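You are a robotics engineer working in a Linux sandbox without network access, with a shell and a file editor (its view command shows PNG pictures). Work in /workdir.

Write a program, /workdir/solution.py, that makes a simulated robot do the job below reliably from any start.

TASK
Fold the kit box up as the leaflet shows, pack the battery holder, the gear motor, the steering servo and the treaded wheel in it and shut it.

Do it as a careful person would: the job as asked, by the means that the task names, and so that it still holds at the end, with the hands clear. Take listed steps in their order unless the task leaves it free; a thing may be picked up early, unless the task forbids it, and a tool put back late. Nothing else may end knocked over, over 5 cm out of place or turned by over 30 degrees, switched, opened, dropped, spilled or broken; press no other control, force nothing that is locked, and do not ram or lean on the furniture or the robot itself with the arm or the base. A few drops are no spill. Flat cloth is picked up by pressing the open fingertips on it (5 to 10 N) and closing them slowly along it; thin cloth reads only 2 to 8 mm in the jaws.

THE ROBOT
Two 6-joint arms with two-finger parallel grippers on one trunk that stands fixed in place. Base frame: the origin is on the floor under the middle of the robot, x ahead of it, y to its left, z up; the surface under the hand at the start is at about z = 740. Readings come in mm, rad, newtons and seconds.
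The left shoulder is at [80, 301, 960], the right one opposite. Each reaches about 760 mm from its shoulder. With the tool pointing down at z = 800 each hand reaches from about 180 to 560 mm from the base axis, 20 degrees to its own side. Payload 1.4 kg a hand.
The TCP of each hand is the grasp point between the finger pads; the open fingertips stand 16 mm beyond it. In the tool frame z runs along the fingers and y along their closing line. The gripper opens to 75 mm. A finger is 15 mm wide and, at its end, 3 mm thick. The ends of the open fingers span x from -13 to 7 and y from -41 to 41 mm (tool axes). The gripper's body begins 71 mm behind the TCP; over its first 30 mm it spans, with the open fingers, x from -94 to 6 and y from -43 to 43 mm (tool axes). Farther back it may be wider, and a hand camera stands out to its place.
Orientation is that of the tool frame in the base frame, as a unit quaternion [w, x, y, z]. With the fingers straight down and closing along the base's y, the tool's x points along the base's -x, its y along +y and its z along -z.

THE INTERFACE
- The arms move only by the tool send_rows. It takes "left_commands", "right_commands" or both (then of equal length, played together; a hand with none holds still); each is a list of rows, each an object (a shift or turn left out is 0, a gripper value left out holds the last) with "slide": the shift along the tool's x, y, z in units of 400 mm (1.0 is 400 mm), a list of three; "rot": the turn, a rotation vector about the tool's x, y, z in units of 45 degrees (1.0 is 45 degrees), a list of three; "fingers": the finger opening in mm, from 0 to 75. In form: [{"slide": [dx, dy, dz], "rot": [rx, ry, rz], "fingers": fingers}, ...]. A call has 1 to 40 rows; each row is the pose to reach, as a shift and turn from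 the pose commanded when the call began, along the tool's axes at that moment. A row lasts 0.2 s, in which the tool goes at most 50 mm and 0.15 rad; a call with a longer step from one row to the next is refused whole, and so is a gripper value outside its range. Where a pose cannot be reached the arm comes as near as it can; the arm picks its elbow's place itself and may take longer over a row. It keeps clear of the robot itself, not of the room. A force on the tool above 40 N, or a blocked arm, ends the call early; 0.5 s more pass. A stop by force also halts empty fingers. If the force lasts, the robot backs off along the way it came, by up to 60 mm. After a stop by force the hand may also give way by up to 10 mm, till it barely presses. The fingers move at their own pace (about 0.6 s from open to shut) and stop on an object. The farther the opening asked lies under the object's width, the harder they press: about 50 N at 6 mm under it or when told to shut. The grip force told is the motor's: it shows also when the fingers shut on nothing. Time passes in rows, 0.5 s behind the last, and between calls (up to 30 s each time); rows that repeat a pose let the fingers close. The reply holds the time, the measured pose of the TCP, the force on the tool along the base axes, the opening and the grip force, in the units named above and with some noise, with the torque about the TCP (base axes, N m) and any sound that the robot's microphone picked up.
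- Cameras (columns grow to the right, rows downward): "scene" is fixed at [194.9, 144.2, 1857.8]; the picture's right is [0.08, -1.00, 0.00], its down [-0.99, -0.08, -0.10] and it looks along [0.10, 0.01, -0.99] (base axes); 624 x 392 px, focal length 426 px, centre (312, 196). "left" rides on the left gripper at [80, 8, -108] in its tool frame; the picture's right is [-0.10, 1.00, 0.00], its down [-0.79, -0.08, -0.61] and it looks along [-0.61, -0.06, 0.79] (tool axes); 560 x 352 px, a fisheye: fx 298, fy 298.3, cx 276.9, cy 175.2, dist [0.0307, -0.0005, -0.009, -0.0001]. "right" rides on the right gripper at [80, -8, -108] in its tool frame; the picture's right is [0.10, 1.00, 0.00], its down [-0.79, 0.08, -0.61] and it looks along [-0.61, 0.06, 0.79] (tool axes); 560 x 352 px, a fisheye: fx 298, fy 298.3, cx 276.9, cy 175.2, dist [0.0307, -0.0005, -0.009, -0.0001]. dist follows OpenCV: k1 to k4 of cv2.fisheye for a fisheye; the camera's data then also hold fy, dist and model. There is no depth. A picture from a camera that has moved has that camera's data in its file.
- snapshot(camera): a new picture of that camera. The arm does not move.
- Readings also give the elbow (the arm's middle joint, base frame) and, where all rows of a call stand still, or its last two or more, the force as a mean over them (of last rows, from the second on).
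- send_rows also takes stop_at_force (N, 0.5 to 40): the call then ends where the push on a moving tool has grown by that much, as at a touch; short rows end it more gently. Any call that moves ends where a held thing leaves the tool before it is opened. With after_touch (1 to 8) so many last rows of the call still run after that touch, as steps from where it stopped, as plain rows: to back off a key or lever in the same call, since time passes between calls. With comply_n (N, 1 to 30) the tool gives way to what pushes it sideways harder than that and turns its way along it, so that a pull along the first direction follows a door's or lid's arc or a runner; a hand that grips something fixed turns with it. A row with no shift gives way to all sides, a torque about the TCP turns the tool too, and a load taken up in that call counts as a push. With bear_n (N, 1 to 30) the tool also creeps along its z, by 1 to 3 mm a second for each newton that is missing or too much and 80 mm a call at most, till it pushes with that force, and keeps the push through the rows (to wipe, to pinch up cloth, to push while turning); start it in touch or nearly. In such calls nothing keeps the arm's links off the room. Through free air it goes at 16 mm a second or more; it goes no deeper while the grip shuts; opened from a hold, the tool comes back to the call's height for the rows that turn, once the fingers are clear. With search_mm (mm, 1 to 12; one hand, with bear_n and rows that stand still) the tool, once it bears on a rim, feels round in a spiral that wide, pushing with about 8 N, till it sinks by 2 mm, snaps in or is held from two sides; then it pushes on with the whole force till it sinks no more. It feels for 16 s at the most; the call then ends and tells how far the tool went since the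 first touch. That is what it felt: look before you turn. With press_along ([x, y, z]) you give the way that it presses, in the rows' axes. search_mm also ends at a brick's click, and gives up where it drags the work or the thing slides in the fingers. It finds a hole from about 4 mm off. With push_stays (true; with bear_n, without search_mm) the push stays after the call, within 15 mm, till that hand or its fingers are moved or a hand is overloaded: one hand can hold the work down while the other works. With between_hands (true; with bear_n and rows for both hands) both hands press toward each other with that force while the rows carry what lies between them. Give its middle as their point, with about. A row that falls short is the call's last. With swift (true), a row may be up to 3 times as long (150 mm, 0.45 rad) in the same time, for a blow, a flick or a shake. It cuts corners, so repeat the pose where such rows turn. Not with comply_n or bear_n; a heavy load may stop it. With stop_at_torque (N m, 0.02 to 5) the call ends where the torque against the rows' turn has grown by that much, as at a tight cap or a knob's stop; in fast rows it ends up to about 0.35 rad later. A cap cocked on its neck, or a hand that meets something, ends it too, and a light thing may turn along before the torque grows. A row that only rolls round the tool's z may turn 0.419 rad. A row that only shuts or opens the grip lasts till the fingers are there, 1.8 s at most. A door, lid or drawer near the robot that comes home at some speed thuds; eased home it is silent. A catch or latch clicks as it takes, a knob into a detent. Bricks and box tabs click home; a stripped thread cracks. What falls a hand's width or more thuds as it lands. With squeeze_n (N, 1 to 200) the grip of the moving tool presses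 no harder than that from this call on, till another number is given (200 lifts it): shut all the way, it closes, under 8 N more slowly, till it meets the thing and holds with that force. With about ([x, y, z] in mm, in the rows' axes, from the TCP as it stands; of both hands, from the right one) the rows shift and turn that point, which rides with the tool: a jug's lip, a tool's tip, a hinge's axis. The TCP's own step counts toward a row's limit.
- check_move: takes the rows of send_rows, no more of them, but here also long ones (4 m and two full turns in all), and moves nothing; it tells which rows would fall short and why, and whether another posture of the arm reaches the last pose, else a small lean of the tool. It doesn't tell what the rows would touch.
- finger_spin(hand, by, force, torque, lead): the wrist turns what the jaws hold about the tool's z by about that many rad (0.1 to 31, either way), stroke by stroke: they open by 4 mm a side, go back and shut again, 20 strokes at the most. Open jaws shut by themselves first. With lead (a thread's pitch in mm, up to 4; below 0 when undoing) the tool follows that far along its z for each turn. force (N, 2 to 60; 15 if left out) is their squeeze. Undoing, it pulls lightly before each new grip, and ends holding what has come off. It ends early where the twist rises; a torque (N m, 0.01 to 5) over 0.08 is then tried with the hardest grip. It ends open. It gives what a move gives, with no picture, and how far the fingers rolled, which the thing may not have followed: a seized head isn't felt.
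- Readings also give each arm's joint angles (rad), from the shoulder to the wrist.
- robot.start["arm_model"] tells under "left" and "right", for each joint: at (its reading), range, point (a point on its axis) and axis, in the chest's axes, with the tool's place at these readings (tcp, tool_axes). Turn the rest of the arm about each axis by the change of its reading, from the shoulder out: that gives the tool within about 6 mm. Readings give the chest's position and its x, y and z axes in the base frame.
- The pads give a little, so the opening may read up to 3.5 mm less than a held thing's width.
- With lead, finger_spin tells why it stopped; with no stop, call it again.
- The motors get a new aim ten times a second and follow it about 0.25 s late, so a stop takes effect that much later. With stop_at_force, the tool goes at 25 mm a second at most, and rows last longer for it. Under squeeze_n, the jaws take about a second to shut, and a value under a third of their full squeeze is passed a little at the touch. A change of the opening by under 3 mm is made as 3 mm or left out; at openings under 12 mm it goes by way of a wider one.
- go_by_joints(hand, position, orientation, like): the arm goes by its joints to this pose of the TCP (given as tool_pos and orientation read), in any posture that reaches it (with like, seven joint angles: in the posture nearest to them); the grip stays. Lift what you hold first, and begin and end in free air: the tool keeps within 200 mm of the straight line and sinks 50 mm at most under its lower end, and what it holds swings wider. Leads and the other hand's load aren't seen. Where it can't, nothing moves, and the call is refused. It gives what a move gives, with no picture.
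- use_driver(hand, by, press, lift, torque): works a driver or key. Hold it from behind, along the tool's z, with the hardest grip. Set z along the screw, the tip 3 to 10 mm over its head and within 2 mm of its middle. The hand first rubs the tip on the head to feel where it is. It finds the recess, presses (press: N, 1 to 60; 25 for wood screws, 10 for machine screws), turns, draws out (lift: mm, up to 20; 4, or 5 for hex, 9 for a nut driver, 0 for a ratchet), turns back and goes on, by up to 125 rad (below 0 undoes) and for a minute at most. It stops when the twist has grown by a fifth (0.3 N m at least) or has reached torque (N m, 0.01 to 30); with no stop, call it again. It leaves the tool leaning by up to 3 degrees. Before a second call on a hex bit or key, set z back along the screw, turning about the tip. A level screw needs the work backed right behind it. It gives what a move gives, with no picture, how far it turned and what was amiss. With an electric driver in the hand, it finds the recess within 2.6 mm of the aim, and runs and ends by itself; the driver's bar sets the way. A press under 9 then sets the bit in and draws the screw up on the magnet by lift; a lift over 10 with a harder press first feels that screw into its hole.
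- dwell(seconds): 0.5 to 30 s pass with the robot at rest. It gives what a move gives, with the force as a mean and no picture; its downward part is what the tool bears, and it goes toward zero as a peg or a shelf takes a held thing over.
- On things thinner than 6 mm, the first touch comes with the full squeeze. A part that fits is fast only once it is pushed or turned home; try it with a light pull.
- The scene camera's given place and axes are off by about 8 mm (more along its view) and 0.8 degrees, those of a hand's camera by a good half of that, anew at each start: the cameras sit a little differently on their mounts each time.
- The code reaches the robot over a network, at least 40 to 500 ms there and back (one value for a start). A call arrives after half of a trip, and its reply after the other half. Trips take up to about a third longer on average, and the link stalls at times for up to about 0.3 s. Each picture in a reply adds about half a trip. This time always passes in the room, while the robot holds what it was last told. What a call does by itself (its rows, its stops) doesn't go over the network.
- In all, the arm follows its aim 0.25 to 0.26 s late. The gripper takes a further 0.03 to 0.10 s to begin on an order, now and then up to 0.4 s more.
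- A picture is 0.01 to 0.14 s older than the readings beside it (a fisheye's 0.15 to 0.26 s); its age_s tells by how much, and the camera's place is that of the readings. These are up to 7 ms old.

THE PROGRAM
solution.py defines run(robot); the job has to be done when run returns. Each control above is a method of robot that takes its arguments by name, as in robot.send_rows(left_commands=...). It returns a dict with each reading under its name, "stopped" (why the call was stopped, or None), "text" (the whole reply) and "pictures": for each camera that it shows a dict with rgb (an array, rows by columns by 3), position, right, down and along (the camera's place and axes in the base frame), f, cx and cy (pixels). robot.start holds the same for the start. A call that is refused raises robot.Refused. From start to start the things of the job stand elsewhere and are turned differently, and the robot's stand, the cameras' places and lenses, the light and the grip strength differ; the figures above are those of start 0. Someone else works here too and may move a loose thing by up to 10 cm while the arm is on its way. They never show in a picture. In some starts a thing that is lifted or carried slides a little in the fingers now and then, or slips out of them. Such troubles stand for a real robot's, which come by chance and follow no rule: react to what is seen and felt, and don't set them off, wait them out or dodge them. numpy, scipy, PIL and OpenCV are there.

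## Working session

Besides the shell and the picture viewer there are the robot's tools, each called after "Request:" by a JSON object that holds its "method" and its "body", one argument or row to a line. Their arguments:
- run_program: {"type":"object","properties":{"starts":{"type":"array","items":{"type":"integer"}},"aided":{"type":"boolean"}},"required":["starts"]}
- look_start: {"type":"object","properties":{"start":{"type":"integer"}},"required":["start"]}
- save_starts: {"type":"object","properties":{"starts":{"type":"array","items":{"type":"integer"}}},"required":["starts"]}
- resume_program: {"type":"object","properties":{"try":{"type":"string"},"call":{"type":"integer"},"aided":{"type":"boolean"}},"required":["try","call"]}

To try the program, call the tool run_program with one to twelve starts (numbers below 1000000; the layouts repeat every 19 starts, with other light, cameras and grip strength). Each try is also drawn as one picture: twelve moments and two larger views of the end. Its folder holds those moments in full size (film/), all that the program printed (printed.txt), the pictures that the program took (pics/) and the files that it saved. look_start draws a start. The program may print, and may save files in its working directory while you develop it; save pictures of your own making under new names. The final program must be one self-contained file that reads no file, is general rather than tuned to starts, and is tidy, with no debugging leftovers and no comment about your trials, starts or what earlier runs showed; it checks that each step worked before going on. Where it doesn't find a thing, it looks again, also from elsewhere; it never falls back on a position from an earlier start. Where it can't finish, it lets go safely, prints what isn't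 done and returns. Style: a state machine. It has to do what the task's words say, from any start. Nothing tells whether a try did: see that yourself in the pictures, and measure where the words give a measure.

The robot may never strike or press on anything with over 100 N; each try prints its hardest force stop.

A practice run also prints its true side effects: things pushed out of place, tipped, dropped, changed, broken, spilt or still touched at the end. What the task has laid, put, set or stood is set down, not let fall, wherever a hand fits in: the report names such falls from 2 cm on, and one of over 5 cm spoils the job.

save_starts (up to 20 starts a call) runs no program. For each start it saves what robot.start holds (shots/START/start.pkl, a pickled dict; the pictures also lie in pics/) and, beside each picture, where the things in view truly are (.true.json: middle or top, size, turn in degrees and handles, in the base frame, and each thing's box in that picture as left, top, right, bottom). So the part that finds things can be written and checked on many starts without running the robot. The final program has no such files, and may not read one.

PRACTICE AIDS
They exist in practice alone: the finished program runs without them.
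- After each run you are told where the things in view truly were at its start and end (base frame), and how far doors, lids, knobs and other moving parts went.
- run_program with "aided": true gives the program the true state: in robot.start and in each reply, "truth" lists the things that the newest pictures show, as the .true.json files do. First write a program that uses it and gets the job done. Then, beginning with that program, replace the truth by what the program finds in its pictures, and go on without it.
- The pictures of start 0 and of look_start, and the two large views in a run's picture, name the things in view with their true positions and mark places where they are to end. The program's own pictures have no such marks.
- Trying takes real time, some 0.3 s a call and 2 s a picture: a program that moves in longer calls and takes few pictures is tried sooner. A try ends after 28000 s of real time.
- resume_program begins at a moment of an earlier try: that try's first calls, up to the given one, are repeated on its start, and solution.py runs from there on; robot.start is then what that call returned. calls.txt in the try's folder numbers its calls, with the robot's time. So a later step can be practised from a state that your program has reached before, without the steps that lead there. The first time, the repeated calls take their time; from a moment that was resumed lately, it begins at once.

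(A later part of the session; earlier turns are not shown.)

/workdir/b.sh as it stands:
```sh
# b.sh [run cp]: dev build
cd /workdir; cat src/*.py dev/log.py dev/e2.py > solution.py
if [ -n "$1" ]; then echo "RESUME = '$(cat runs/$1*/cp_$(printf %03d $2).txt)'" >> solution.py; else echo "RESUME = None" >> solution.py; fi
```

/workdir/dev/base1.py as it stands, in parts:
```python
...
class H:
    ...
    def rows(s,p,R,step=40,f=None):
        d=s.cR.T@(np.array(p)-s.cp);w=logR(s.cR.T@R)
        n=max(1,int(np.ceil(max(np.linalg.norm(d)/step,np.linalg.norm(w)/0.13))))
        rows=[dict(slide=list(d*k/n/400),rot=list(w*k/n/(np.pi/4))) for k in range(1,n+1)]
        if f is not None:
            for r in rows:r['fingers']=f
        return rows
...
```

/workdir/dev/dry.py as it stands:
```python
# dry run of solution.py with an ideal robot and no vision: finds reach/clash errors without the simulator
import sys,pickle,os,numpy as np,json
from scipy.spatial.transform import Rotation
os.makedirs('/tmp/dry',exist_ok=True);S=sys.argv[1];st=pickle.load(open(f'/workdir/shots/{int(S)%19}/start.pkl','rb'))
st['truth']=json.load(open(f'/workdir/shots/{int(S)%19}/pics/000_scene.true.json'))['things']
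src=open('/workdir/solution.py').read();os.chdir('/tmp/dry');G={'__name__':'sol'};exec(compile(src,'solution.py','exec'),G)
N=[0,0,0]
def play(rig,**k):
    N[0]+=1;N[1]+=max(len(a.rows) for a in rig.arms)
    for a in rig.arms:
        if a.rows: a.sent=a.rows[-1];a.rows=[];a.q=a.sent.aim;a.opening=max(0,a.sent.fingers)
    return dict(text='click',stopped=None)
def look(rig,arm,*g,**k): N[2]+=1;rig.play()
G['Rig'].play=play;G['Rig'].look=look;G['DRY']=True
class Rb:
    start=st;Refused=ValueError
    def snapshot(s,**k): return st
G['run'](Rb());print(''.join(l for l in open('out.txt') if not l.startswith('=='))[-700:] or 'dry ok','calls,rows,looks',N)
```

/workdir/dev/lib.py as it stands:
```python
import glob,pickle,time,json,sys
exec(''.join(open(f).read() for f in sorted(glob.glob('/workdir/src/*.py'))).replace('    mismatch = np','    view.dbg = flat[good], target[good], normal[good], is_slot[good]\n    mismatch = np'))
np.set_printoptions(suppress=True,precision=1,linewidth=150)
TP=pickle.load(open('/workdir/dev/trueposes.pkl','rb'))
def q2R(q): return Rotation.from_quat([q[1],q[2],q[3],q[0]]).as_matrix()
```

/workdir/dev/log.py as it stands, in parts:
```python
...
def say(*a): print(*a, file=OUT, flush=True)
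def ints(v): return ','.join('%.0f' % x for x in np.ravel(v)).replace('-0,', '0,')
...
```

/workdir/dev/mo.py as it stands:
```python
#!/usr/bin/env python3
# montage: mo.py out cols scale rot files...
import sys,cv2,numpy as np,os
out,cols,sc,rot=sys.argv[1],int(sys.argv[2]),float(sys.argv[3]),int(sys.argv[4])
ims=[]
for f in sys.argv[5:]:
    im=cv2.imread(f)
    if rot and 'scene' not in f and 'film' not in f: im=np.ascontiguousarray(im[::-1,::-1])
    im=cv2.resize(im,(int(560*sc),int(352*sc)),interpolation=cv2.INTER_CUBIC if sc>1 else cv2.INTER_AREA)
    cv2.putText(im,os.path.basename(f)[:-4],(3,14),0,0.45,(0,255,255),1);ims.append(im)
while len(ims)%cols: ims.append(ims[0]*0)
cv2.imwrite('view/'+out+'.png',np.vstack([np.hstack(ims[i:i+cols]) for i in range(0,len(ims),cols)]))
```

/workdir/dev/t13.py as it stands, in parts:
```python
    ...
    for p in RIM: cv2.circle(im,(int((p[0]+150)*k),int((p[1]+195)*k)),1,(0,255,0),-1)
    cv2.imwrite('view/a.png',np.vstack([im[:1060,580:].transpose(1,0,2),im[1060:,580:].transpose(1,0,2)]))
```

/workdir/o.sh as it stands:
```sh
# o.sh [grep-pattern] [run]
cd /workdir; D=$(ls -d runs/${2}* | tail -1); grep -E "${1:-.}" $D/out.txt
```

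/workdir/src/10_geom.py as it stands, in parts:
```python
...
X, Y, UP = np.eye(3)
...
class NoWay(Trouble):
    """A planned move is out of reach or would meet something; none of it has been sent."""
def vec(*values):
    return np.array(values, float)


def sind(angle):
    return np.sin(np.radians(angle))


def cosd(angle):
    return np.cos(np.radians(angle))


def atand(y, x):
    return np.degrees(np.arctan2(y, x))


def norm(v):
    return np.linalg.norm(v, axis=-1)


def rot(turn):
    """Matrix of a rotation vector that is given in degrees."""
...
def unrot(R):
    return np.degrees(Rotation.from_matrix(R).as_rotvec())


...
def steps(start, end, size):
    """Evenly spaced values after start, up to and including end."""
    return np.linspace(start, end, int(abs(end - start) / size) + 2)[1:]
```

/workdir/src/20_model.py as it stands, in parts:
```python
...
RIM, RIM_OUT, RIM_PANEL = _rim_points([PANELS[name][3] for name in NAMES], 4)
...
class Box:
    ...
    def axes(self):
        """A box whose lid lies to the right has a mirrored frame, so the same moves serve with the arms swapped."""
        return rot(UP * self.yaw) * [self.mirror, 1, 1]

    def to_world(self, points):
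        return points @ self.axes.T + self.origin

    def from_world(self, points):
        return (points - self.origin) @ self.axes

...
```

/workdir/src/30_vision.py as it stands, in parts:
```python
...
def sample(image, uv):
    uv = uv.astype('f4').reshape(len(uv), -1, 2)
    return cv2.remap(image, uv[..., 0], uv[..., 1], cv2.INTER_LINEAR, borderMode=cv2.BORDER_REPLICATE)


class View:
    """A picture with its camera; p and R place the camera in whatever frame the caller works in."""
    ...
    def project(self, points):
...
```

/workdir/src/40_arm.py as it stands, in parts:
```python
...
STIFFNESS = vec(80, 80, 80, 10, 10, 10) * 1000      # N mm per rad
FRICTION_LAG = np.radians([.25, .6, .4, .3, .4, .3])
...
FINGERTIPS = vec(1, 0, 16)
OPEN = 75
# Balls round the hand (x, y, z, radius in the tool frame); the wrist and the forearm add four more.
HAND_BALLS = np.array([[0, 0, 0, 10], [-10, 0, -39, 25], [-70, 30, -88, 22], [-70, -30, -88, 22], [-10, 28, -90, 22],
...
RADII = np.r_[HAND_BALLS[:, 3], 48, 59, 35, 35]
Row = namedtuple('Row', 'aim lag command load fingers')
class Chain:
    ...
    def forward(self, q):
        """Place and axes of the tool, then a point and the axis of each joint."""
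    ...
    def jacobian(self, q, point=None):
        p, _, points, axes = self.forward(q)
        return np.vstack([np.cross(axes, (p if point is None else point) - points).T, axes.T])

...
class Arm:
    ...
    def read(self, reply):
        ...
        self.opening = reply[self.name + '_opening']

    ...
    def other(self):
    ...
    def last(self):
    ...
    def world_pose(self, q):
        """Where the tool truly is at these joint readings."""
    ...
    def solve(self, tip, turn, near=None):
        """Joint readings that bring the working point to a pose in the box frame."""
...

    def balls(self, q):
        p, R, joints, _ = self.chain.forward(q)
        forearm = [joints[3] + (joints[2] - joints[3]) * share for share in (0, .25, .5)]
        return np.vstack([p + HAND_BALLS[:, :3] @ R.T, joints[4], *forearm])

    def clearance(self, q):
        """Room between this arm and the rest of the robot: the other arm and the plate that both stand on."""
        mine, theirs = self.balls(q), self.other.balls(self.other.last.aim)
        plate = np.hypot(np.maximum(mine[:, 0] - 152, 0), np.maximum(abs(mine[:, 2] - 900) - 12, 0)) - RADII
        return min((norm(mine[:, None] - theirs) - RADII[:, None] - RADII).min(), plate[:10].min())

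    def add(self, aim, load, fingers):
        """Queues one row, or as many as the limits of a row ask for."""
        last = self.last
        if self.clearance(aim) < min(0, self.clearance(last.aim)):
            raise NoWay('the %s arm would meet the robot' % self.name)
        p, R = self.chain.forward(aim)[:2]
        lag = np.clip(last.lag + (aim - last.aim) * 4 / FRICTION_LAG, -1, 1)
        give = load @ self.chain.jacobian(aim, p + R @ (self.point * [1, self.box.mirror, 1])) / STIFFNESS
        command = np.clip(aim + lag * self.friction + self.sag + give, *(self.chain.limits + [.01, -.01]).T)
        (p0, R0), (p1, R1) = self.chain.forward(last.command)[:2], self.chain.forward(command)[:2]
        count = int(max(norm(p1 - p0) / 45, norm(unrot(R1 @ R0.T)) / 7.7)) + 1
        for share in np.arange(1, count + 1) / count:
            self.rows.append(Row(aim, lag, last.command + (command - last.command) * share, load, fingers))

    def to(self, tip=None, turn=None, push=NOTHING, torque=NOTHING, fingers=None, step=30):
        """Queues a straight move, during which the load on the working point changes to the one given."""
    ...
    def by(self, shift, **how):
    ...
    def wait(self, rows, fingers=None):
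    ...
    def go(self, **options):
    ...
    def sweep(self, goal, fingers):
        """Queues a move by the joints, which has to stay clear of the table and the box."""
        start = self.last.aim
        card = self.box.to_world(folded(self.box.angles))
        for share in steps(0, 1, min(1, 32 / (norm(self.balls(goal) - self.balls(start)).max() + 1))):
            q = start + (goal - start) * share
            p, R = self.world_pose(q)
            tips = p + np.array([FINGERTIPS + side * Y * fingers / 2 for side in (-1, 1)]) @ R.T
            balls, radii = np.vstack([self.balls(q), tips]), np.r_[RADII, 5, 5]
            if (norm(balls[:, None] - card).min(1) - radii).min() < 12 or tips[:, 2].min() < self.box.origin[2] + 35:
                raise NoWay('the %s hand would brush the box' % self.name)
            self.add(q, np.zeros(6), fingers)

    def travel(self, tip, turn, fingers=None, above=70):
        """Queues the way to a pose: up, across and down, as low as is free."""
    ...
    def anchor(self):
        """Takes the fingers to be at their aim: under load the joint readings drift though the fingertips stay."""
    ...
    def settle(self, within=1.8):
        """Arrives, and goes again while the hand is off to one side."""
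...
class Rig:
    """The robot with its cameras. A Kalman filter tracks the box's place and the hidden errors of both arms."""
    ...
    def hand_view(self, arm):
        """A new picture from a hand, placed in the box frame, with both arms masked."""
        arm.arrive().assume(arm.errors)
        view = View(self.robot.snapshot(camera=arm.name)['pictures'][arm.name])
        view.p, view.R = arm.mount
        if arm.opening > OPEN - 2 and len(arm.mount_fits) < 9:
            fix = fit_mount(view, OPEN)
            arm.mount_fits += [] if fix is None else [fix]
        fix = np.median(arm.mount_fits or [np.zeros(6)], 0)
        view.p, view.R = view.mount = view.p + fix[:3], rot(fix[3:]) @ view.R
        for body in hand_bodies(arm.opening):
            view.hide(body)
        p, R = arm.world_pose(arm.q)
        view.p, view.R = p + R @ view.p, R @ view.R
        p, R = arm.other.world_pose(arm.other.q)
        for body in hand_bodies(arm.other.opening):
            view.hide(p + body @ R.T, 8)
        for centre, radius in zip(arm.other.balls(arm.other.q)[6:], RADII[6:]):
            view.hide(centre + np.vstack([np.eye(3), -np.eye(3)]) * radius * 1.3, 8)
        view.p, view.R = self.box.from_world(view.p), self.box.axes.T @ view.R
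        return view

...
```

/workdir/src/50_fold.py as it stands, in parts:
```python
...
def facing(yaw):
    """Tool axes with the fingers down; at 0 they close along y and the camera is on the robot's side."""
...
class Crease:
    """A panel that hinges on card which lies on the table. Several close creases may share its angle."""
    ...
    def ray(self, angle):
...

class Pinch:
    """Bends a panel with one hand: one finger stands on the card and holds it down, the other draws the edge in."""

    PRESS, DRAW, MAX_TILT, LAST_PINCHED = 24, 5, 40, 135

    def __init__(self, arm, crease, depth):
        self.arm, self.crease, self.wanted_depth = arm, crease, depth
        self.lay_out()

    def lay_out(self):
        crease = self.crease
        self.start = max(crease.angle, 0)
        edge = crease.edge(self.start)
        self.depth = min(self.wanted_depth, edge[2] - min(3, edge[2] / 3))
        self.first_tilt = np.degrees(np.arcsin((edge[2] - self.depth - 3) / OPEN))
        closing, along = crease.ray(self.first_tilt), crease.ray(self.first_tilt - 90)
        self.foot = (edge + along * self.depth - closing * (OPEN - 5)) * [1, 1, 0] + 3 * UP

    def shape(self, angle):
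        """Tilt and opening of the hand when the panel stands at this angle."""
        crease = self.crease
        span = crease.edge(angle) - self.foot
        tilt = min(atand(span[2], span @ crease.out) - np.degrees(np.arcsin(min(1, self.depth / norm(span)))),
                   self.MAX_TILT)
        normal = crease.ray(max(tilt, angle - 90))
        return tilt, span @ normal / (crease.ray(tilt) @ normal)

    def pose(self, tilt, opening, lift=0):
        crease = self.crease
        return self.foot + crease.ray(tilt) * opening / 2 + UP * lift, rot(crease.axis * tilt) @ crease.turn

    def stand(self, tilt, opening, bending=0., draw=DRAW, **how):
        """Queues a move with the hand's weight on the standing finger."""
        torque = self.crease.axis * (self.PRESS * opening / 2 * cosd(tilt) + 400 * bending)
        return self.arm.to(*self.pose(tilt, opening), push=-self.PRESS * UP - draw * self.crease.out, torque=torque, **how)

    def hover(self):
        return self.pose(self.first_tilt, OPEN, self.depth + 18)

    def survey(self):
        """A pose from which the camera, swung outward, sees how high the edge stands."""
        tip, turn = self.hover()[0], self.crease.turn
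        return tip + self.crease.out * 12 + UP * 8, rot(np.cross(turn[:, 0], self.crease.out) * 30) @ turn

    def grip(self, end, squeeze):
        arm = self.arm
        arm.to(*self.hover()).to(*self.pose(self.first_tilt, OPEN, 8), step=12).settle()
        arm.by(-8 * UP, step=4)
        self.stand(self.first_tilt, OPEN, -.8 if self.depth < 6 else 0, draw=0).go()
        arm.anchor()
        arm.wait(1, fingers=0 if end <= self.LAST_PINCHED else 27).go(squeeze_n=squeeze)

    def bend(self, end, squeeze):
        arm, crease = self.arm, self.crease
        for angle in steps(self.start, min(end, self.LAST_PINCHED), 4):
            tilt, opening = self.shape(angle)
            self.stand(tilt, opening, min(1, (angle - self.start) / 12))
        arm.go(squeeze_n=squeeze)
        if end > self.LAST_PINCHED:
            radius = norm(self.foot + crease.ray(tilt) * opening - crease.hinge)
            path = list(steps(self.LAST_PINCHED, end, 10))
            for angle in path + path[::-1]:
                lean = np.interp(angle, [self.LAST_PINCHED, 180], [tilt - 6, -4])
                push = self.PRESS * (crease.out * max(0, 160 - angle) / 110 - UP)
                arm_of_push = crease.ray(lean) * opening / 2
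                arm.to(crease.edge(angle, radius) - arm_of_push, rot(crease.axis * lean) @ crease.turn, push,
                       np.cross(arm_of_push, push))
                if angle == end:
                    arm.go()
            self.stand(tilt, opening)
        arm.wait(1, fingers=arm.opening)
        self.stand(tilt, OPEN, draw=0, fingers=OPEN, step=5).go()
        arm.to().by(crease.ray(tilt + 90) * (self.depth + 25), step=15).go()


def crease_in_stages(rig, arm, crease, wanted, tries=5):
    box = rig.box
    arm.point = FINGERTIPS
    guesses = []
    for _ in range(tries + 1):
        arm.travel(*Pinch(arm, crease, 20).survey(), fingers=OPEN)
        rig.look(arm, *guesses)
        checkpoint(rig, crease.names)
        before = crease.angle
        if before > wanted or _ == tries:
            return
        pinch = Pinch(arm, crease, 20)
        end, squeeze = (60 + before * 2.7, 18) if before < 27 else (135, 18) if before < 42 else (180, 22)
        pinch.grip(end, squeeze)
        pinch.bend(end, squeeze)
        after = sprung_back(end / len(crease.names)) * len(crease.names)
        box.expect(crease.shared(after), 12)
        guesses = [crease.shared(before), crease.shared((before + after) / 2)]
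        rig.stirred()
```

Request:
{"method": "resume_program", "body": {
  "try": "028_start4",
  "call": 11,
  "aided": true
}}

```text
start 4: the program ran to its end; ended at 55 s after 14 calls; force stops 0; side effects: kit box right side is still touched; picture: runs/029_start4/film.png
truly, at the start (base frame, mm): kit box middle [373.0, -151.0, 741.0], turned -11.0 degrees; battery holder middle [637.0, -412.0, 749.0], turned 123.0 degrees; kit box inside top [373.0, -150.0, 743.0], turned -11.0 degrees; gear motor middle [601.0, -103.0, 749.0], turned 98.0 degrees; steering servo middle [600.0, 260.0, 749.0], turned 34.0 degrees; treaded wheel middle [394.0, -480.0, 749.0], turned -176.0 degrees; kit box left lid wing middle [314.0, 73.0, 741.0], turned to 0.0 degrees (shut 90.0, open 0.0); kit box left back ear middle [285.0, -27.0, 741.0], turned to 0.0 degrees (shut 90.0, open 0.0); kit box lid middle [412.0, 51.0, 741.0], turned to 0.0 degrees (shut 90.0, open 0.0); kit box back wall middle [393.0, -47.0, 741.0], turned to -0.0 degrees (shut 90.0, open 0.0); kit box left front ear middle [244.0, -235.0, 741.0], turned to -0.0 degrees (shut 90.0, open 0.0); kit box wall top middle [347.0, -282.0, 741.0], turned to -0.0 degrees (shut 90.0, open 0.0); kit box front wall middle [352.0, -255.0, 741.0], turned to -0.0 degrees (shut 90.0, open 0.0); kit box inner wall middle [342.0, -308.0, 741.0], turned to 0.0 degrees (shut 90.0, open 0.0); kit box left side middle [264.0, -130.0, 741.0], turned to 0.0 degrees (shut 90.0, open 0.0); kit box lid flap middle [431.0, 145.0, 741.0], turned to 0.0 degrees (shut 90.0, open 0.0)
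truly, at the end (base frame, mm): kit box middle [370.0, -149.0, 741.0], turned -11.0 degrees; battery holder middle [637.0, -412.0, 749.0], turned 123.0 degrees; kit box inside top [370.0, -147.0, 743.0], turned -11.0 degrees; gear motor middle [601.0, -103.0, 749.0], turned 98.0 degrees; steering servo middle [600.0, 260.0, 749.0], turned 34.0 degrees; treaded wheel middle [394.0, -480.0, 749.0], turned -176.0 degrees; kit box right side middle [467.0, -168.0, 762.0], turned to 58.3 degrees (shut 90.0, open 0.0); kit box right front ear middle [446.0, -273.0, 762.0], turned to 0.0 degrees (shut 90.0, open 0.0); kit box right back ear middle [488.0, -65.0, 762.0], turned to 0.0 degrees (shut 90.0, open 0.0); kit box front wall middle [349.0, -252.0, 742.0], turned to 0.0 degrees (shut 90.0, open 0.0); kit box wall top middle [344.0, -279.0, 742.0], turned to -0.0 degrees (shut 90.0, open 0.0); kit box back wall middle [391.0, -45.0, 742.0], turned to 0.0 degrees (shut 90.0, open 0.0); kit box inner wall middle [338.0, -306.0, 742.0], turned to -0.0 degrees (shut 90.0, open 0.0); kit box left side middle [261.0, -127.0, 742.0], turned to 0.0 degrees (shut 90.0, open 0.0); kit box left front ear middle [240.0, -232.0, 742.0], turned to 0.2 degrees (shut 90.0, open 0.0); kit box right lid wing middle [509.0, 37.0, 742.0], turned to 0.0 degrees (shut 90.0, open 0.0)
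truly, parts that move: kit box left lid wing turns from 90 (shut) to 0 (open) degrees: 0 at the start, 0 to 0 on the way, 0 at the end; kit box left back ear turns from 90 (shut) to 0 (open) degrees: 0 at the start, 0 to 0 on the way, 0 at the end; kit box lid turns from 90 (shut) to 0 (open) degrees: 0 at the start, 0 to 0 on the way, 0 at the end; kit box back wall turns from 90 (shut) to 0 (open) degrees: -0 at the start, -0 to -0 on the way, 0 at the end; kit box left front ear turns from 90 (shut) to 0 (open) degrees: -0 at the start, -0 to 0.2 on the way, 0.2 at the end; kit box wall top turns from 90 (shut) to 0 (open) degrees: -0 at the start, -0 to -0 on the way, -0 at the end; kit box front wall turns from 90 (shut) to 0 (open) degrees: -0 at the start, -0 to 0.1 on the way, 0 at the end; kit box inner wall turns from 90 (shut) to 0 (open) degrees: 0 at the start, 0 to 0 on the way, -0 at the end
```

```bash
cd /workdir && sh o.sh; dev/mo.py b 2 1 1 $(ls $(ls -d runs/* | tail -1)/pics/*right.png | tail -4)
```

```text
#12 r grip 100,-20,11 e0,0,1 r0,0,-0 F0,0,-1 o75 
#13 r grip 100,-20,3 e0,1,-1 r0,0,-0 F2,1,-26 o75 
#14 r grip 100,-20,3 e-3,0,-0 r0,1,0 F1,-1,-26 o69/15 
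*15 r main 97,-20,8 e5,3,1 r0,-2,-0 F0,0,-21 o53/3 s+=27
  plan 27 8,69 [0.15, 0.81, -0.04]
*17 r main 95,-20,12 e8,4,-0 r1,-2,-0 F-1,1,-20 o44/14 box=371,-149,741,-11,0 s+=32
  plan 38 15,67 [0.04, 0.52, 0.07]
*18 r main 93,-20,15 e9,4,-1 r1,-2,-0 F-2,0,-19 o44/12 s+=39
  plan 48 22,65 [0.05, 0.48, 0.06]
*20 r main 90,-20,18 e9,3,-2 r1,-2,0 F-3,0,-18 o44/11 s+=46
  plan 58 28,62 [0.1, 0.41, 0.0]
*21 r main 87,-20,20 e8,1,-3 r1,-1,0 F-5,0,-16 o44/10 s+=52
  plan 68 35,59 [-0.19, 0.24, 0.07]
*23 r main 84,-20,21 e9,1,-2 r2,-1,0 F-4,2,-17 o43/14 s+=57
  plan 80 40,55 [0.04, 0.13, 0.11]
#24 r main 80,-20,18 e12,1,0 r1,-2,-0 F-4,2,-20 o43/14 
  plan 95 40,46 [0.12, 0.18, 0.09]
```

View /workdir/view/b.png

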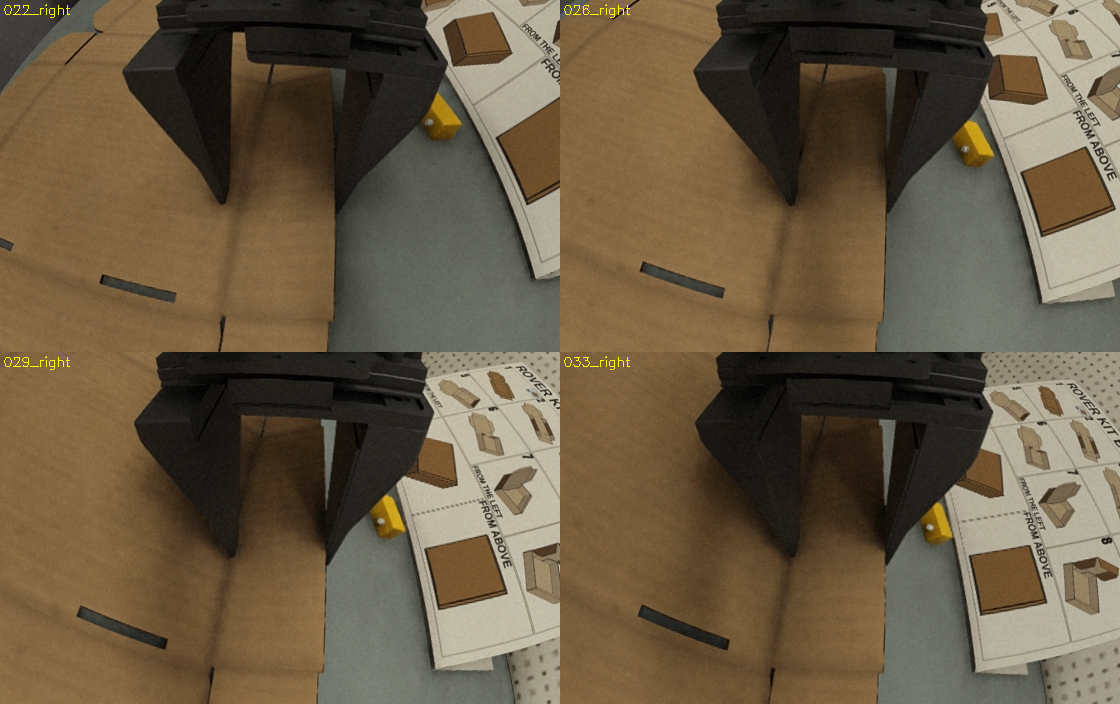

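```bash
cd /workdir
python3 - <<'E'
p='src/50_fold.py';s=open(p).read()
a=s.index("class Pinch");b=s.index("def crease_in_stages")
s=s[:a]+'''class Pinch:
    """Bends a panel with one hand: one finger stands on the card and holds it down, the other draws the edge in."""

    MAX_TILT, NARROWEST = 40, 34

    def __init__(self, arm, crease):
        self.arm, self.crease = arm, crease
        self.start = max(crease.angle, 0)
        edge = crease.edge(self.start)
        self.depth = min(20 if self.start < 45 else 12, edge[2] - min(3, edge[2] / 3))
        self.first_tilt = np.degrees(np.arcsin((edge[2] - self.depth - 3) / OPEN))
        reach = crease.ray(self.first_tilt) * (OPEN - 5)
        self.foot = (self.finger(self.start, self.first_tilt) - reach) * [1, 1, 0] + 3 * UP

    def finger(self, angle, tilt):
        """Place of the drawing fingertip."""
        return self.crease.edge(angle) + self.crease.ray(max(tilt - 90, angle - 180)) * self.depth

    def shape(self, angle):
        """Tilt and opening of the hand when the panel stands at this angle."""
        crease = self.crease
        span = crease.edge(angle) - self.foot
        tilt = min(atand(span[2], span @ crease.out) - np.degrees(np.arcsin(min(1, self.depth / norm(span)))),
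                   self.MAX_TILT)
        normal = crease.ray(max(tilt, angle - 90))
        return tilt, span @ normal / (crease.ray(tilt) @ normal)

    def pose(self, tilt, opening, lift=0):
        crease = self.crease
        return self.foot + crease.ray(tilt) * opening / 2 + UP * lift, rot(crease.axis * tilt) @ crease.turn

    def lean(self, tilt, opening, carried=0., draw=0., **how):
        """Queues a move with the hand pressing down; carried is the part of that which the drawing finger bears."""
        crease, press = self.crease, 24 + tilt / 8
        torque = crease.axis * ((press / 2 - carried) * opening * cosd(tilt))
        return self.arm.to(*self.pose(tilt, opening), -press * UP - draw * crease.out, torque, **how)

    def hover(self):
        return self.pose(self.first_tilt, OPEN, self.depth + 18)

    def survey(self):
        """A pose from which the camera, swung outward, sees how high the edge stands."""
        crease = self.crease
        tip = crease.hinge + crease.out * (crease.length - 20) + UP * (crease.edge(self.start)[2] + 25)
        return tip, rot(np.cross(crease.turn[:, 0], crease.out) * 30) @ crease.turn

    def stand(self):
        arm = self.arm
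        arm.to(*self.hover()).to(*self.pose(self.first_tilt, OPEN, 8), step=12).settle().by(-8 * UP, step=4)
        self.lean(self.first_tilt, OPEN, 6 if self.depth < 6 else 0).go()
        arm.anchor()

    def let_go(self, tilt):
        self.arm.wait(1, fingers=self.arm.opening)
        self.lean(tilt, OPEN, fingers=OPEN, step=5).go()
        self.arm.to().by(self.crease.ray(tilt + 90) * 40, step=15).go()

    def roll(self, end, squeeze):
        """Squeezes the edge and rolls the hand over its standing finger."""
        self.stand()
        self.lean(self.first_tilt, OPEN, 6 if self.depth < 6 else 0, 4).wait(1, fingers=0).go(squeeze_n=squeeze)
        for angle in steps(self.start, end, 5):
            tilt, opening = self.shape(angle)
            self.lean(tilt, opening, -min(5, (angle - self.start) / 2), 6 - tilt / 10)
        self.arm.go(squeeze_n=squeeze)
        self.let_go(tilt)

    def flatten(self, end):
        """Draws a steep panel past upright, then presses it over toward the card that it hinges on."""
        crease, path = self.crease, []
        for angle in steps(self.start, end, 7):
            tilt = self.shape(min(angle, 100))[0]
            finger = self.finger(angle, tilt)
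            opening = max(self.NARROWEST, (finger[2] - 3) / sind(tilt))
            tilt = np.degrees(np.arcsin((finger[2] - 3) / opening))
            path.append((angle, finger - crease.ray(tilt) * opening, tilt, opening))
        self.stand()
        for angle, self.foot, tilt, opening in path + [way for way in path[::-1] if way[0] > 130]:
            self.lean(tilt, opening, np.interp(angle, [80, 125], [-4, 24]), np.interp(angle, [130, 165], [3, 0]),
                      fingers=opening - 2)
            if angle == end or DEV.get('slow') and int(angle / 7) % 3 == 0:
                self.arm.go(squeeze_n=25)
        self.lean(tilt, opening)
        self.let_go(tilt)


'''+s[b:]
s=s.replace("Pinch(arm, crease, 20)","Pinch(arm, crease)")
a=s.index("        end, squeeze = (");b=s.index("        after = ")
s=s[:a]+'''        end = 56 if before < 10 else 130 if before < 45 else 180
        if before < 45:
            pinch.roll(end, 13 if before < 25 else 18)
        else:
            pinch.flatten(end)
'''+s[b:]
open(p,'w').write(s)
p='src/40_arm.py';s=open(p).read()
s=s.replace('''        if self.clearance(aim) < min(0, self.clearance(last.aim)):
            raise NoWay('the %s arm would meet the robot' % self.name)
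''','').replace('''        (p0, R0), (p1, R1) = self''','''        for new, old, others in (aim, last.aim, self.other.last.aim), (command, last.command, self.other.last.command):
            if self.clearance(new, others) < min(0, self.clearance(old, others)):
                raise NoWay('the %s arm would meet the robot' % self.name)
        (p0, R0), (p1, R1) = self''').replace("def clearance(self, q):","def clearance(self, q, others):").replace("self.other.balls(self.other.last.aim)","self.other.balls(others)")
open(p,'w').write(s)
E
cat > /tmp/t.py <<'E'
exec(open('dev/lib.py').read())
class Rb: start=pickle.load(open('/workdir/shots/4/start.pkl','rb'))
for o,yaw,y,P,T in(((348,-141),-12,-20,24,580),((357,-132),-9,-60,22,0),((385,-100),0,-20,24,900)):
    rig=Rig(Rb);L,R=rig.arms;rig.box.origin[:2]=o;rig.box.yaw=yaw;q=R.solve(vec(-102,y,1),facing(90));J=R.chain.jacobian(q,rig.box.to_world(vec(-102,y,1)))
    for k in (0,.67,1):
        c=q+k*np.r_[0,0,-P,rig.box.axes@Y*T]@J/STIFFNESS;b=R.balls(c);d=np.hypot(np.maximum(b[:,0]-152,0),np.maximum(abs(b[:,2]-900)-12,0))-RADII;print(o,k,d.round(),b[9:12].round().ravel())
E
python3 /tmp/t.py
```

```text
(348, -141) 0 [150. 107.  67. 121.  57. 106.  53.  75.  67.  81.  74. 120. 158.] [ 281.  -67.  923.  253.  -95.  997.  228. -123. 1048.]
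(348, -141) 0.67 [155. 110.  66. 118.  57. 105.  52.  73.  61.  76.  62. 109. 148.] [ 276.  -71.  906.  251.  -98.  981.  227. -123. 1035.]
(348, -141) 1 [158. 112.  66. 117.  59. 104.  52.  72.  59.  74.  56. 103. 144.] [ 274.  -74.  898.  249. -100.  974.  227. -123. 1028.]
(357, -132) 0 [152. 108.  66. 120.  58. 109.  60.  79.  67.  84.  74. 122. 161.] [ 284. -105.  923.  254. -131.  997.  227. -154. 1049.]
(357, -132) 0.67 [158. 113.  67. 120.  60. 109.  61.  79.  64.  81.  65. 113. 154.] [ 281. -107.  912.  252. -133.  986.  227. -154. 1040.]
(357, -132) 1 [161. 115.  67. 119.  62. 109.  62.  79.  63.  80.  61. 109. 151.] [ 280. -108.  906.  250. -134.  980.  227. -154. 1035.]
(385, -100) 0 [175. 135.  88. 145.  89. 142. 110. 121.  96. 111.  97. 133. 160.] [ 311.  -47.  923.  283.  -75.  997.  254. -104. 1045.]
(385, -100) 0.67 [173. 131.  82. 137.  82. 134. 101. 112.  86. 103.  83. 118. 147.] [ 303.  -55.  898.  280.  -78.  975.  254. -104. 1026.]
(385, -100) 1 [174. 130.  80. 134.  80. 131.  98. 108.  82.  99.  77. 111. 141.] [ 299.  -59.  886.  277.  -81.  964.  253. -105. 1017.]
```

```bash
cd /workdir && cat > dev/e2.py <<'E'
import re
def main(robot, rig):
    rig = Rig(robot); L, R = rig.arms; box = rig.box; box.origin[:] = 2000, 0, 740
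    L.travel(box.from_world(vec(260, 380, 920)), facing(0)).go(); R.travel(box.from_world(vec(330, -150, 830)), facing(90)).go()
    p0, R0 = R.commanded
    def probe(a, b, Q, tag):
        pts = [a + (b - a) * k / 30 for k in range(31)]
        r = robot.r.check_move(right_commands=[dict(slide=(R0.T @ (p - Q @ FINGERTIPS - p0) / 400).tolist(), rot=(unrot(R0.T @ Q) / 45).tolist(), fingers=75) for p in pts])
        m = re.search(r"row (\d+): ([^;)]*)", r['text'])
        return '%s:%s' % (tag, ints(pts[int(m[1]) - 1]) + ('' if 'body' in m[2] else '(' + m[2][-12:] + ')') if m else '-')
    for y in (-250, -120, 0):
        say(*[probe(vec(x, y, 790), vec(x, y, 640), facing(90), '') for x in (200, 240, 280, 340)])
    for z in (700, 740, 800):
        say(*[probe(vec(320, -120, z), vec(140, -120, z), Q, t) for t, Q in (('90', facing(90)), ('60', facing(60)), ('0', facing(0)), ('in30', rot(Y * 30) @ facing(90)), ('out15', rot(Y * -15) @ facing(90)))])
E
sh b.sh; python3 dev/mo.py b 2 1.2 0 runs/028_start4/film/11*.png runs/028_start4/pics/000_scene.png
```

```text
(no output)
```

Request:
{"method": "run_program", "body": {
  "starts": [4],
  "aided": true
}}

```text
start 4: the program ran to its end; ended at 15 s after 29 calls; force stops 0; side effects: none; picture: runs/030_start4/film.png
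truly, at the start (base frame, mm): kit box middle [373.0, -151.0, 741.0], turned -11.0 degrees; battery holder middle [637.0, -412.0, 749.0], turned 123.0 degrees; kit box inside top [373.0, -150.0, 743.0], turned -11.0 degrees; gear motor middle [601.0, -103.0, 749.0], turned 98.0 degrees; steering servo middle [600.0, 260.0, 749.0], turned 34.0 degrees; treaded wheel middle [394.0, -480.0, 749.0], turned -176.0 degrees; kit box left lid wing middle [314.0, 73.0, 741.0], turned to 0.0 degrees (shut 90.0, open 0.0); kit box left back ear middle [285.0, -27.0, 741.0], turned to 0.0 degrees (shut 90.0, open 0.0); kit box lid middle [412.0, 51.0, 741.0], turned to 0.0 degrees (shut 90.0, open 0.0); kit box back wall middle [393.0, -47.0, 741.0], turned to -0.0 degrees (shut 90.0, open 0.0); kit box left front ear middle [244.0, -235.0, 741.0], turned to -0.0 degrees (shut 90.0, open 0.0); kit box wall top middle [347.0, -282.0, 741.0], turned to -0.0 degrees (shut 90.0, open 0.0); kit box front wall middle [352.0, -255.0, 741.0], turned to -0.0 degrees (shut 90.0, open 0.0); kit box inner wall middle [342.0, -308.0, 741.0], turned to 0.0 degrees (shut 90.0, open 0.0); kit box left side middle [264.0, -130.0, 741.0], turned to 0.0 degrees (shut 90.0, open 0.0); kit box lid flap middle [431.0, 145.0, 741.0], turned to 0.0 degrees (shut 90.0, open 0.0)
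truly, at the end (base frame, mm): kit box middle [373.0, -151.0, 741.0], turned -11.0 degrees; battery holder middle [637.0, -412.0, 749.0], turned 123.0 degrees; kit box inside top [373.0, -150.0, 743.0], turned -11.0 degrees; gear motor middle [601.0, -103.0, 749.0], turned 98.0 degrees; steering servo middle [600.0, 260.0, 749.0], turned 34.0 degrees; treaded wheel middle [394.0, -480.0, 749.0], turned -176.0 degrees; kit box left side middle [264.0, -130.0, 741.0], turned to 0.0 degrees (shut 90.0, open 0.0); kit box front wall middle [352.0, -255.0, 741.0], turned to -0.0 degrees (shut 90.0, open 0.0); kit box back wall middle [393.0, -47.0, 741.0], turned to -0.0 degrees (shut 90.0, open 0.0); kit box left front ear middle [244.0, -235.0, 741.0], turned to -0.0 degrees (shut 90.0, open 0.0); kit box left back ear middle [285.0, -27.0, 741.0], turned to 0.0 degrees (shut 90.0, open 0.0); kit box wall top middle [347.0, -282.0, 741.0], turned to -0.0 degrees (shut 90.0, open 0.0); kit box right side middle [481.0, -172.0, 741.0], turned to 0.0 degrees (shut 90.0, open 0.0); kit box inner wall middle [342.0, -308.0, 741.0], turned to 0.0 degrees (shut 90.0, open 0.0); kit box right front ear middle [461.0, -278.0, 741.0], turned to -0.0 degrees (shut 90.0, open 0.0); kit box right back ear middle [501.0, -69.0, 741.0], turned to 0.0 degrees (shut 90.0, open 0.0)
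truly, parts that move: kit box left lid wing turns from 90 (shut) to 0 (open) degrees: 0 at the start, 0 to 0 on the way, 0 at the end; kit box left back ear turns from 90 (shut) to 0 (open) degrees: 0 at the start, 0 to 0 on the way, 0 at the end; kit box lid turns from 90 (shut) to 0 (open) degrees: 0 at the start, 0 to 0 on the way, 0 at the end; kit box back wall turns from 90 (shut) to 0 (open) degrees: -0 at the start, -0 to -0 on the way, -0 at the end; kit box left front ear turns from 90 (shut) to 0 (open) degrees: -0 at the start, -0 to -0 on the way, -0 at the end; kit box wall top turns from 90 (shut) to 0 (open) degrees: -0 at the start, -0 to -0 on the way, -0 at the end; kit box front wall turns from 90 (shut) to 0 (open) degrees: -0 at the start, -0 to -0 on the way, -0 at the end; kit box inner wall turns from 90 (shut) to 0 (open) degrees: 0 at the start, 0 to 0 on the way, 0 at the end
```

```bash
cd /workdir && sh o.sh
```

```text
#1 l main -1740,380,180 e0,1,1 r0,0,0 F-2,0,-1 o75 
#2 r main -1670,-150,90 e-1,-1,-2 r0,0,-0 F1,1,-0 o75 
:200,-250,790 :- :- :-
:200,-120,790 :- :- :-
:200,0,790 :- :- :-
90:200,-120,700 60:206,-120,700 0:260,-120,700 in30:176,-120,700 out15:230,-120,700
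90:224,-120,740 60:212,-120,740 0:164,-120,740 in30:182,-120,740 out15:242,-120,740
90:218,-120,800 60:212,-120,800 0:164,-120,800 in30:194,-120,800 out15:236,-120,800
```

View /workdir/view/b.png

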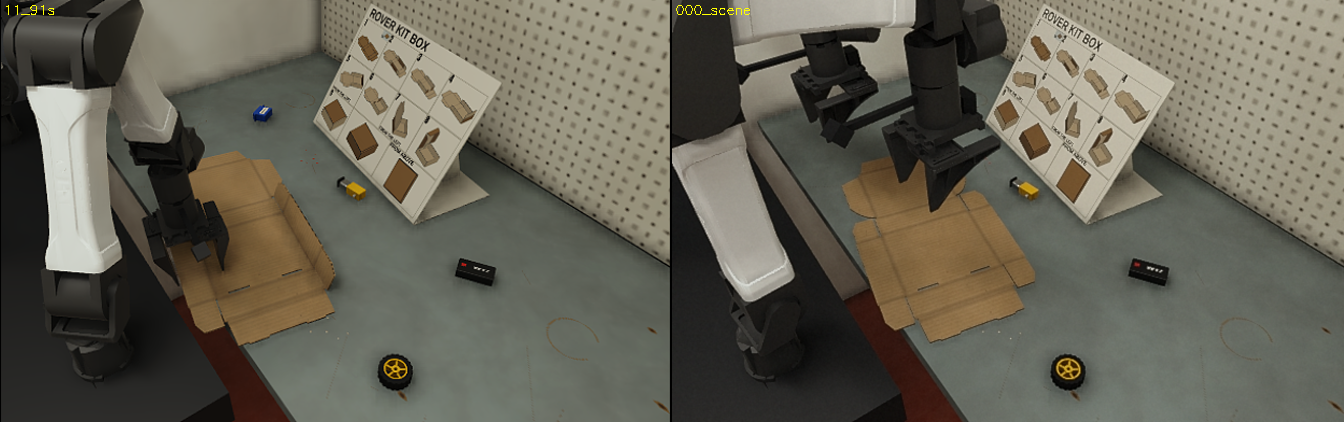

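```bash
cd /workdir && cat > dev/t15.py <<'E'
exec(open('dev/lib.py').read())
k=3.4;gy,gx=np.meshgrid(np.arange(650,-620,-k),np.arange(830,100,-k));G=np.dstack([gx,gy,gx*0+740]);ims=[]
px=lambda p:np.c_[(650-p[:,1])/k,(830-p[:,0])/k].round().astype('i4')
for S in range(19):
    v=View(pickle.load(open(f'shots/{S}/start.pkl','rb'))['pictures']['scene']);uv=v.project(G);im=(np.clip(sample(v.rgb,uv)*1.3,0,255)*(1-sample(v.hidden,uv))[...,None]).astype('u1')[...,::-1].copy()
    for p in px(RIM[::2]+[385,-100,0]): im[p[1],p[0]]=0,255,0
    cv2.putText(im,str(S),(3,16),0,.6,(0,255,255),2);ims.append(im)
ims.append(im*0);cv2.imwrite('view/a.png',np.vstack([np.hstack(ims[i:i+4]) for i in range(0,20,4)]))
E
python3 dev/t15.py
```

```text
(no output)
```

View /workdir/view/a.png

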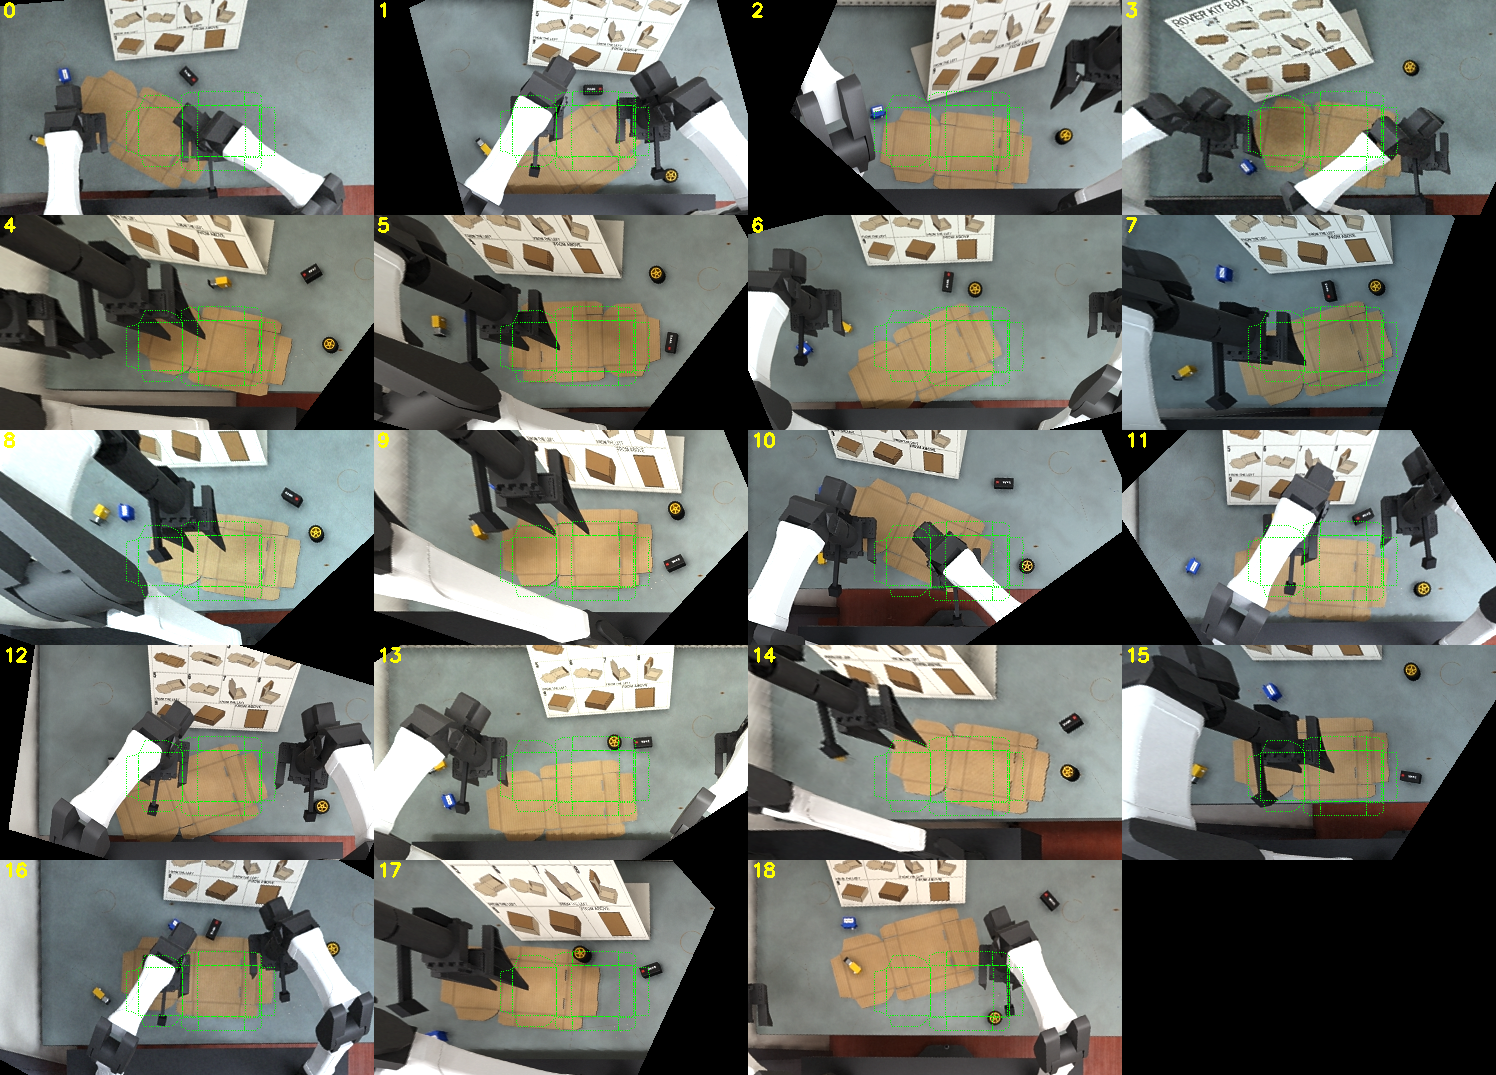

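```bash
cd /workdir
python3 - <<'E'
p='src/40_arm.py';s=open(p).read()
a=s.index("# Balls round");b=s.index("Row = ")
s=s[:a]+'''# Balls round the hand (x, y, z, radius in the tool frame); the first four ride on the fingers.
HAND_BALLS = np.array([[1, 2, 10, 6], [1, -2, 10, 6], [-10, 6, -42, 19], [-10, -6, -42, 19],
                       [-70, 30, -80, 22], [-70, -30, -80, 22], [-10, 28, -90, 22], [-10, -28, -90, 22],
                       [95, 0, -112, 22], [37, 0, -111, 12], [-46, 0, -132, 35.]])
BALL_SPREAD = np.outer([.5, -.5, .5, -.5] + [0] * 7, Y)
RADII = np.r_[HAND_BALLS[:, 3], 48, 59, 35, 35]     # with the wrist and the forearm
PLATE_FRONT, PLATE_HEIGHT = 160, 810                # the plate that both arms stand on

'''+s[b:]
a=s.index("    def balls");b=s.index("    def to(")
s=s[:a]+'''    def balls(self, q, fingers=0):
        p, R, joints, _ = self.chain.forward(q)
        forearm = [joints[3] + (joints[2] - joints[3]) * share for share in (0, .25, .5)]
        return np.vstack([p + (HAND_BALLS[:, :3] + BALL_SPREAD * fingers) @ R.T, joints[4], *forearm])

    def clearance(self, row):
        """Room between this arm and the rest of the robot, the less of what is aimed at and what is commanded."""
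        gaps, other = [], self.other.last
        for q, other_q in (row.aim, other.aim), (row.command, other.command):
            mine, theirs = self.balls(q, row.fingers), self.other.balls(other_q, other.fingers)
            plate = np.maximum([mine[:, 0] - PLATE_FRONT, abs(mine[:, 2] - PLATE_HEIGHT) - 20], 0)
            gaps += [(norm(mine[:, None] - theirs) - RADII[:, None] - RADII).min(), (norm(plate.T) - RADII).min()]
        return min(gaps)

    def add(self, aim, load, fingers):
        """Queues one row, or as many as the limits of a row ask for."""
        last = self.last
        p, R = self.chain.forward(aim)[:2]
        lag = np.clip(last.lag + (aim - last.aim) * 4 / FRICTION_LAG, -1, 1)
        give = load @ self.chain.jacobian(aim, p + R @ (self.point * [1, self.box.mirror, 1])) / STIFFNESS
        command = np.clip(aim + lag * self.friction + self.sag + give, *(self.chain.limits + [.01, -.01]).T)
        row = Row(aim, lag, command, load, fingers)
        room = self.clearance(row)
        if room < 0 and room < self.clearance(last):
            raise NoWay('the %s arm would meet the robot' % self.name)
        (p0, R0), (p1, R1) = self.chain.forward(last.command)[:2], self.chain.forward(command)[:2]
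        count = int(max(norm(p1 - p0) / 45, norm(unrot(R1 @ R0.T)) / 7.7)) + 1
        for share in np.arange(1, count + 1) / count:
            self.rows.append(row._replace(command=last.command + (command - last.command) * share))

'''+s[b:]
a=s.index("            p, R = self.world_pose(q)\n            tips");b=s.index("                raise NoWay('the %s hand")
s=s[:a]+'''            balls = self.balls(q + self.joint_error, fingers) + self.shift
            if min(np.r_[norm(balls[:, None] - card).min(1) - RADII, balls[:, 2] - RADII - self.box.origin[2] - 22]) < 12:
'''+s[b:]
s=s.replace("balls(arm.other.q)[6:], RADII[6:]","balls(arm.other.q)[8:], RADII[8:]")
open(p,'w').write(s)
E
cat > dev/e2.py <<'E'
def main(robot, rig):
    if rig is None:
        rig = Rig(robot); rig.box.origin[:2] = TRUE['box'][:2] + [0, 0]; rig.box.yaw = TRUE['box'][3] + 1
    L, R = rig.arms; box = rig.box
    L.travel(box.from_world(vec(260, 380, 920)), facing(0)).go()
    for s, n in ((-1, 'side-'), (1, 'side+')):
        DEV['slow'] = s < 0
        crease_in_stages(rig, R, Crease(box, [n], (86.5 * s, -20), X * s, 47.5, 90), 85, 4)
E
sh b.sh; python3 dev/dry.py 4
```

```text
t call last):
    try: main(robot, obj)
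    crease_in_stages(rig, R, Crease(box, [n], (86.5 * s, -20), X * s, 47.5, 90), 85, 4)
    pinch.flatten(end)
    self.let_go(tilt)
    self.arm.to().by(self.crease.ray(tilt + 90) * 40, step=15).go()
    return self.to(self.aim + shift, **how)
    aim = self.solve(tip0 + shift * share, rot(swing * share) @ turn0, self.last.aim)
    raise NoWay('a pose is beyond the joints of the %s arm' % self.name)
sol.NoWay: a pose is beyond the joints of the right arm

 calls,rows,looks [28, 200, 3]
```

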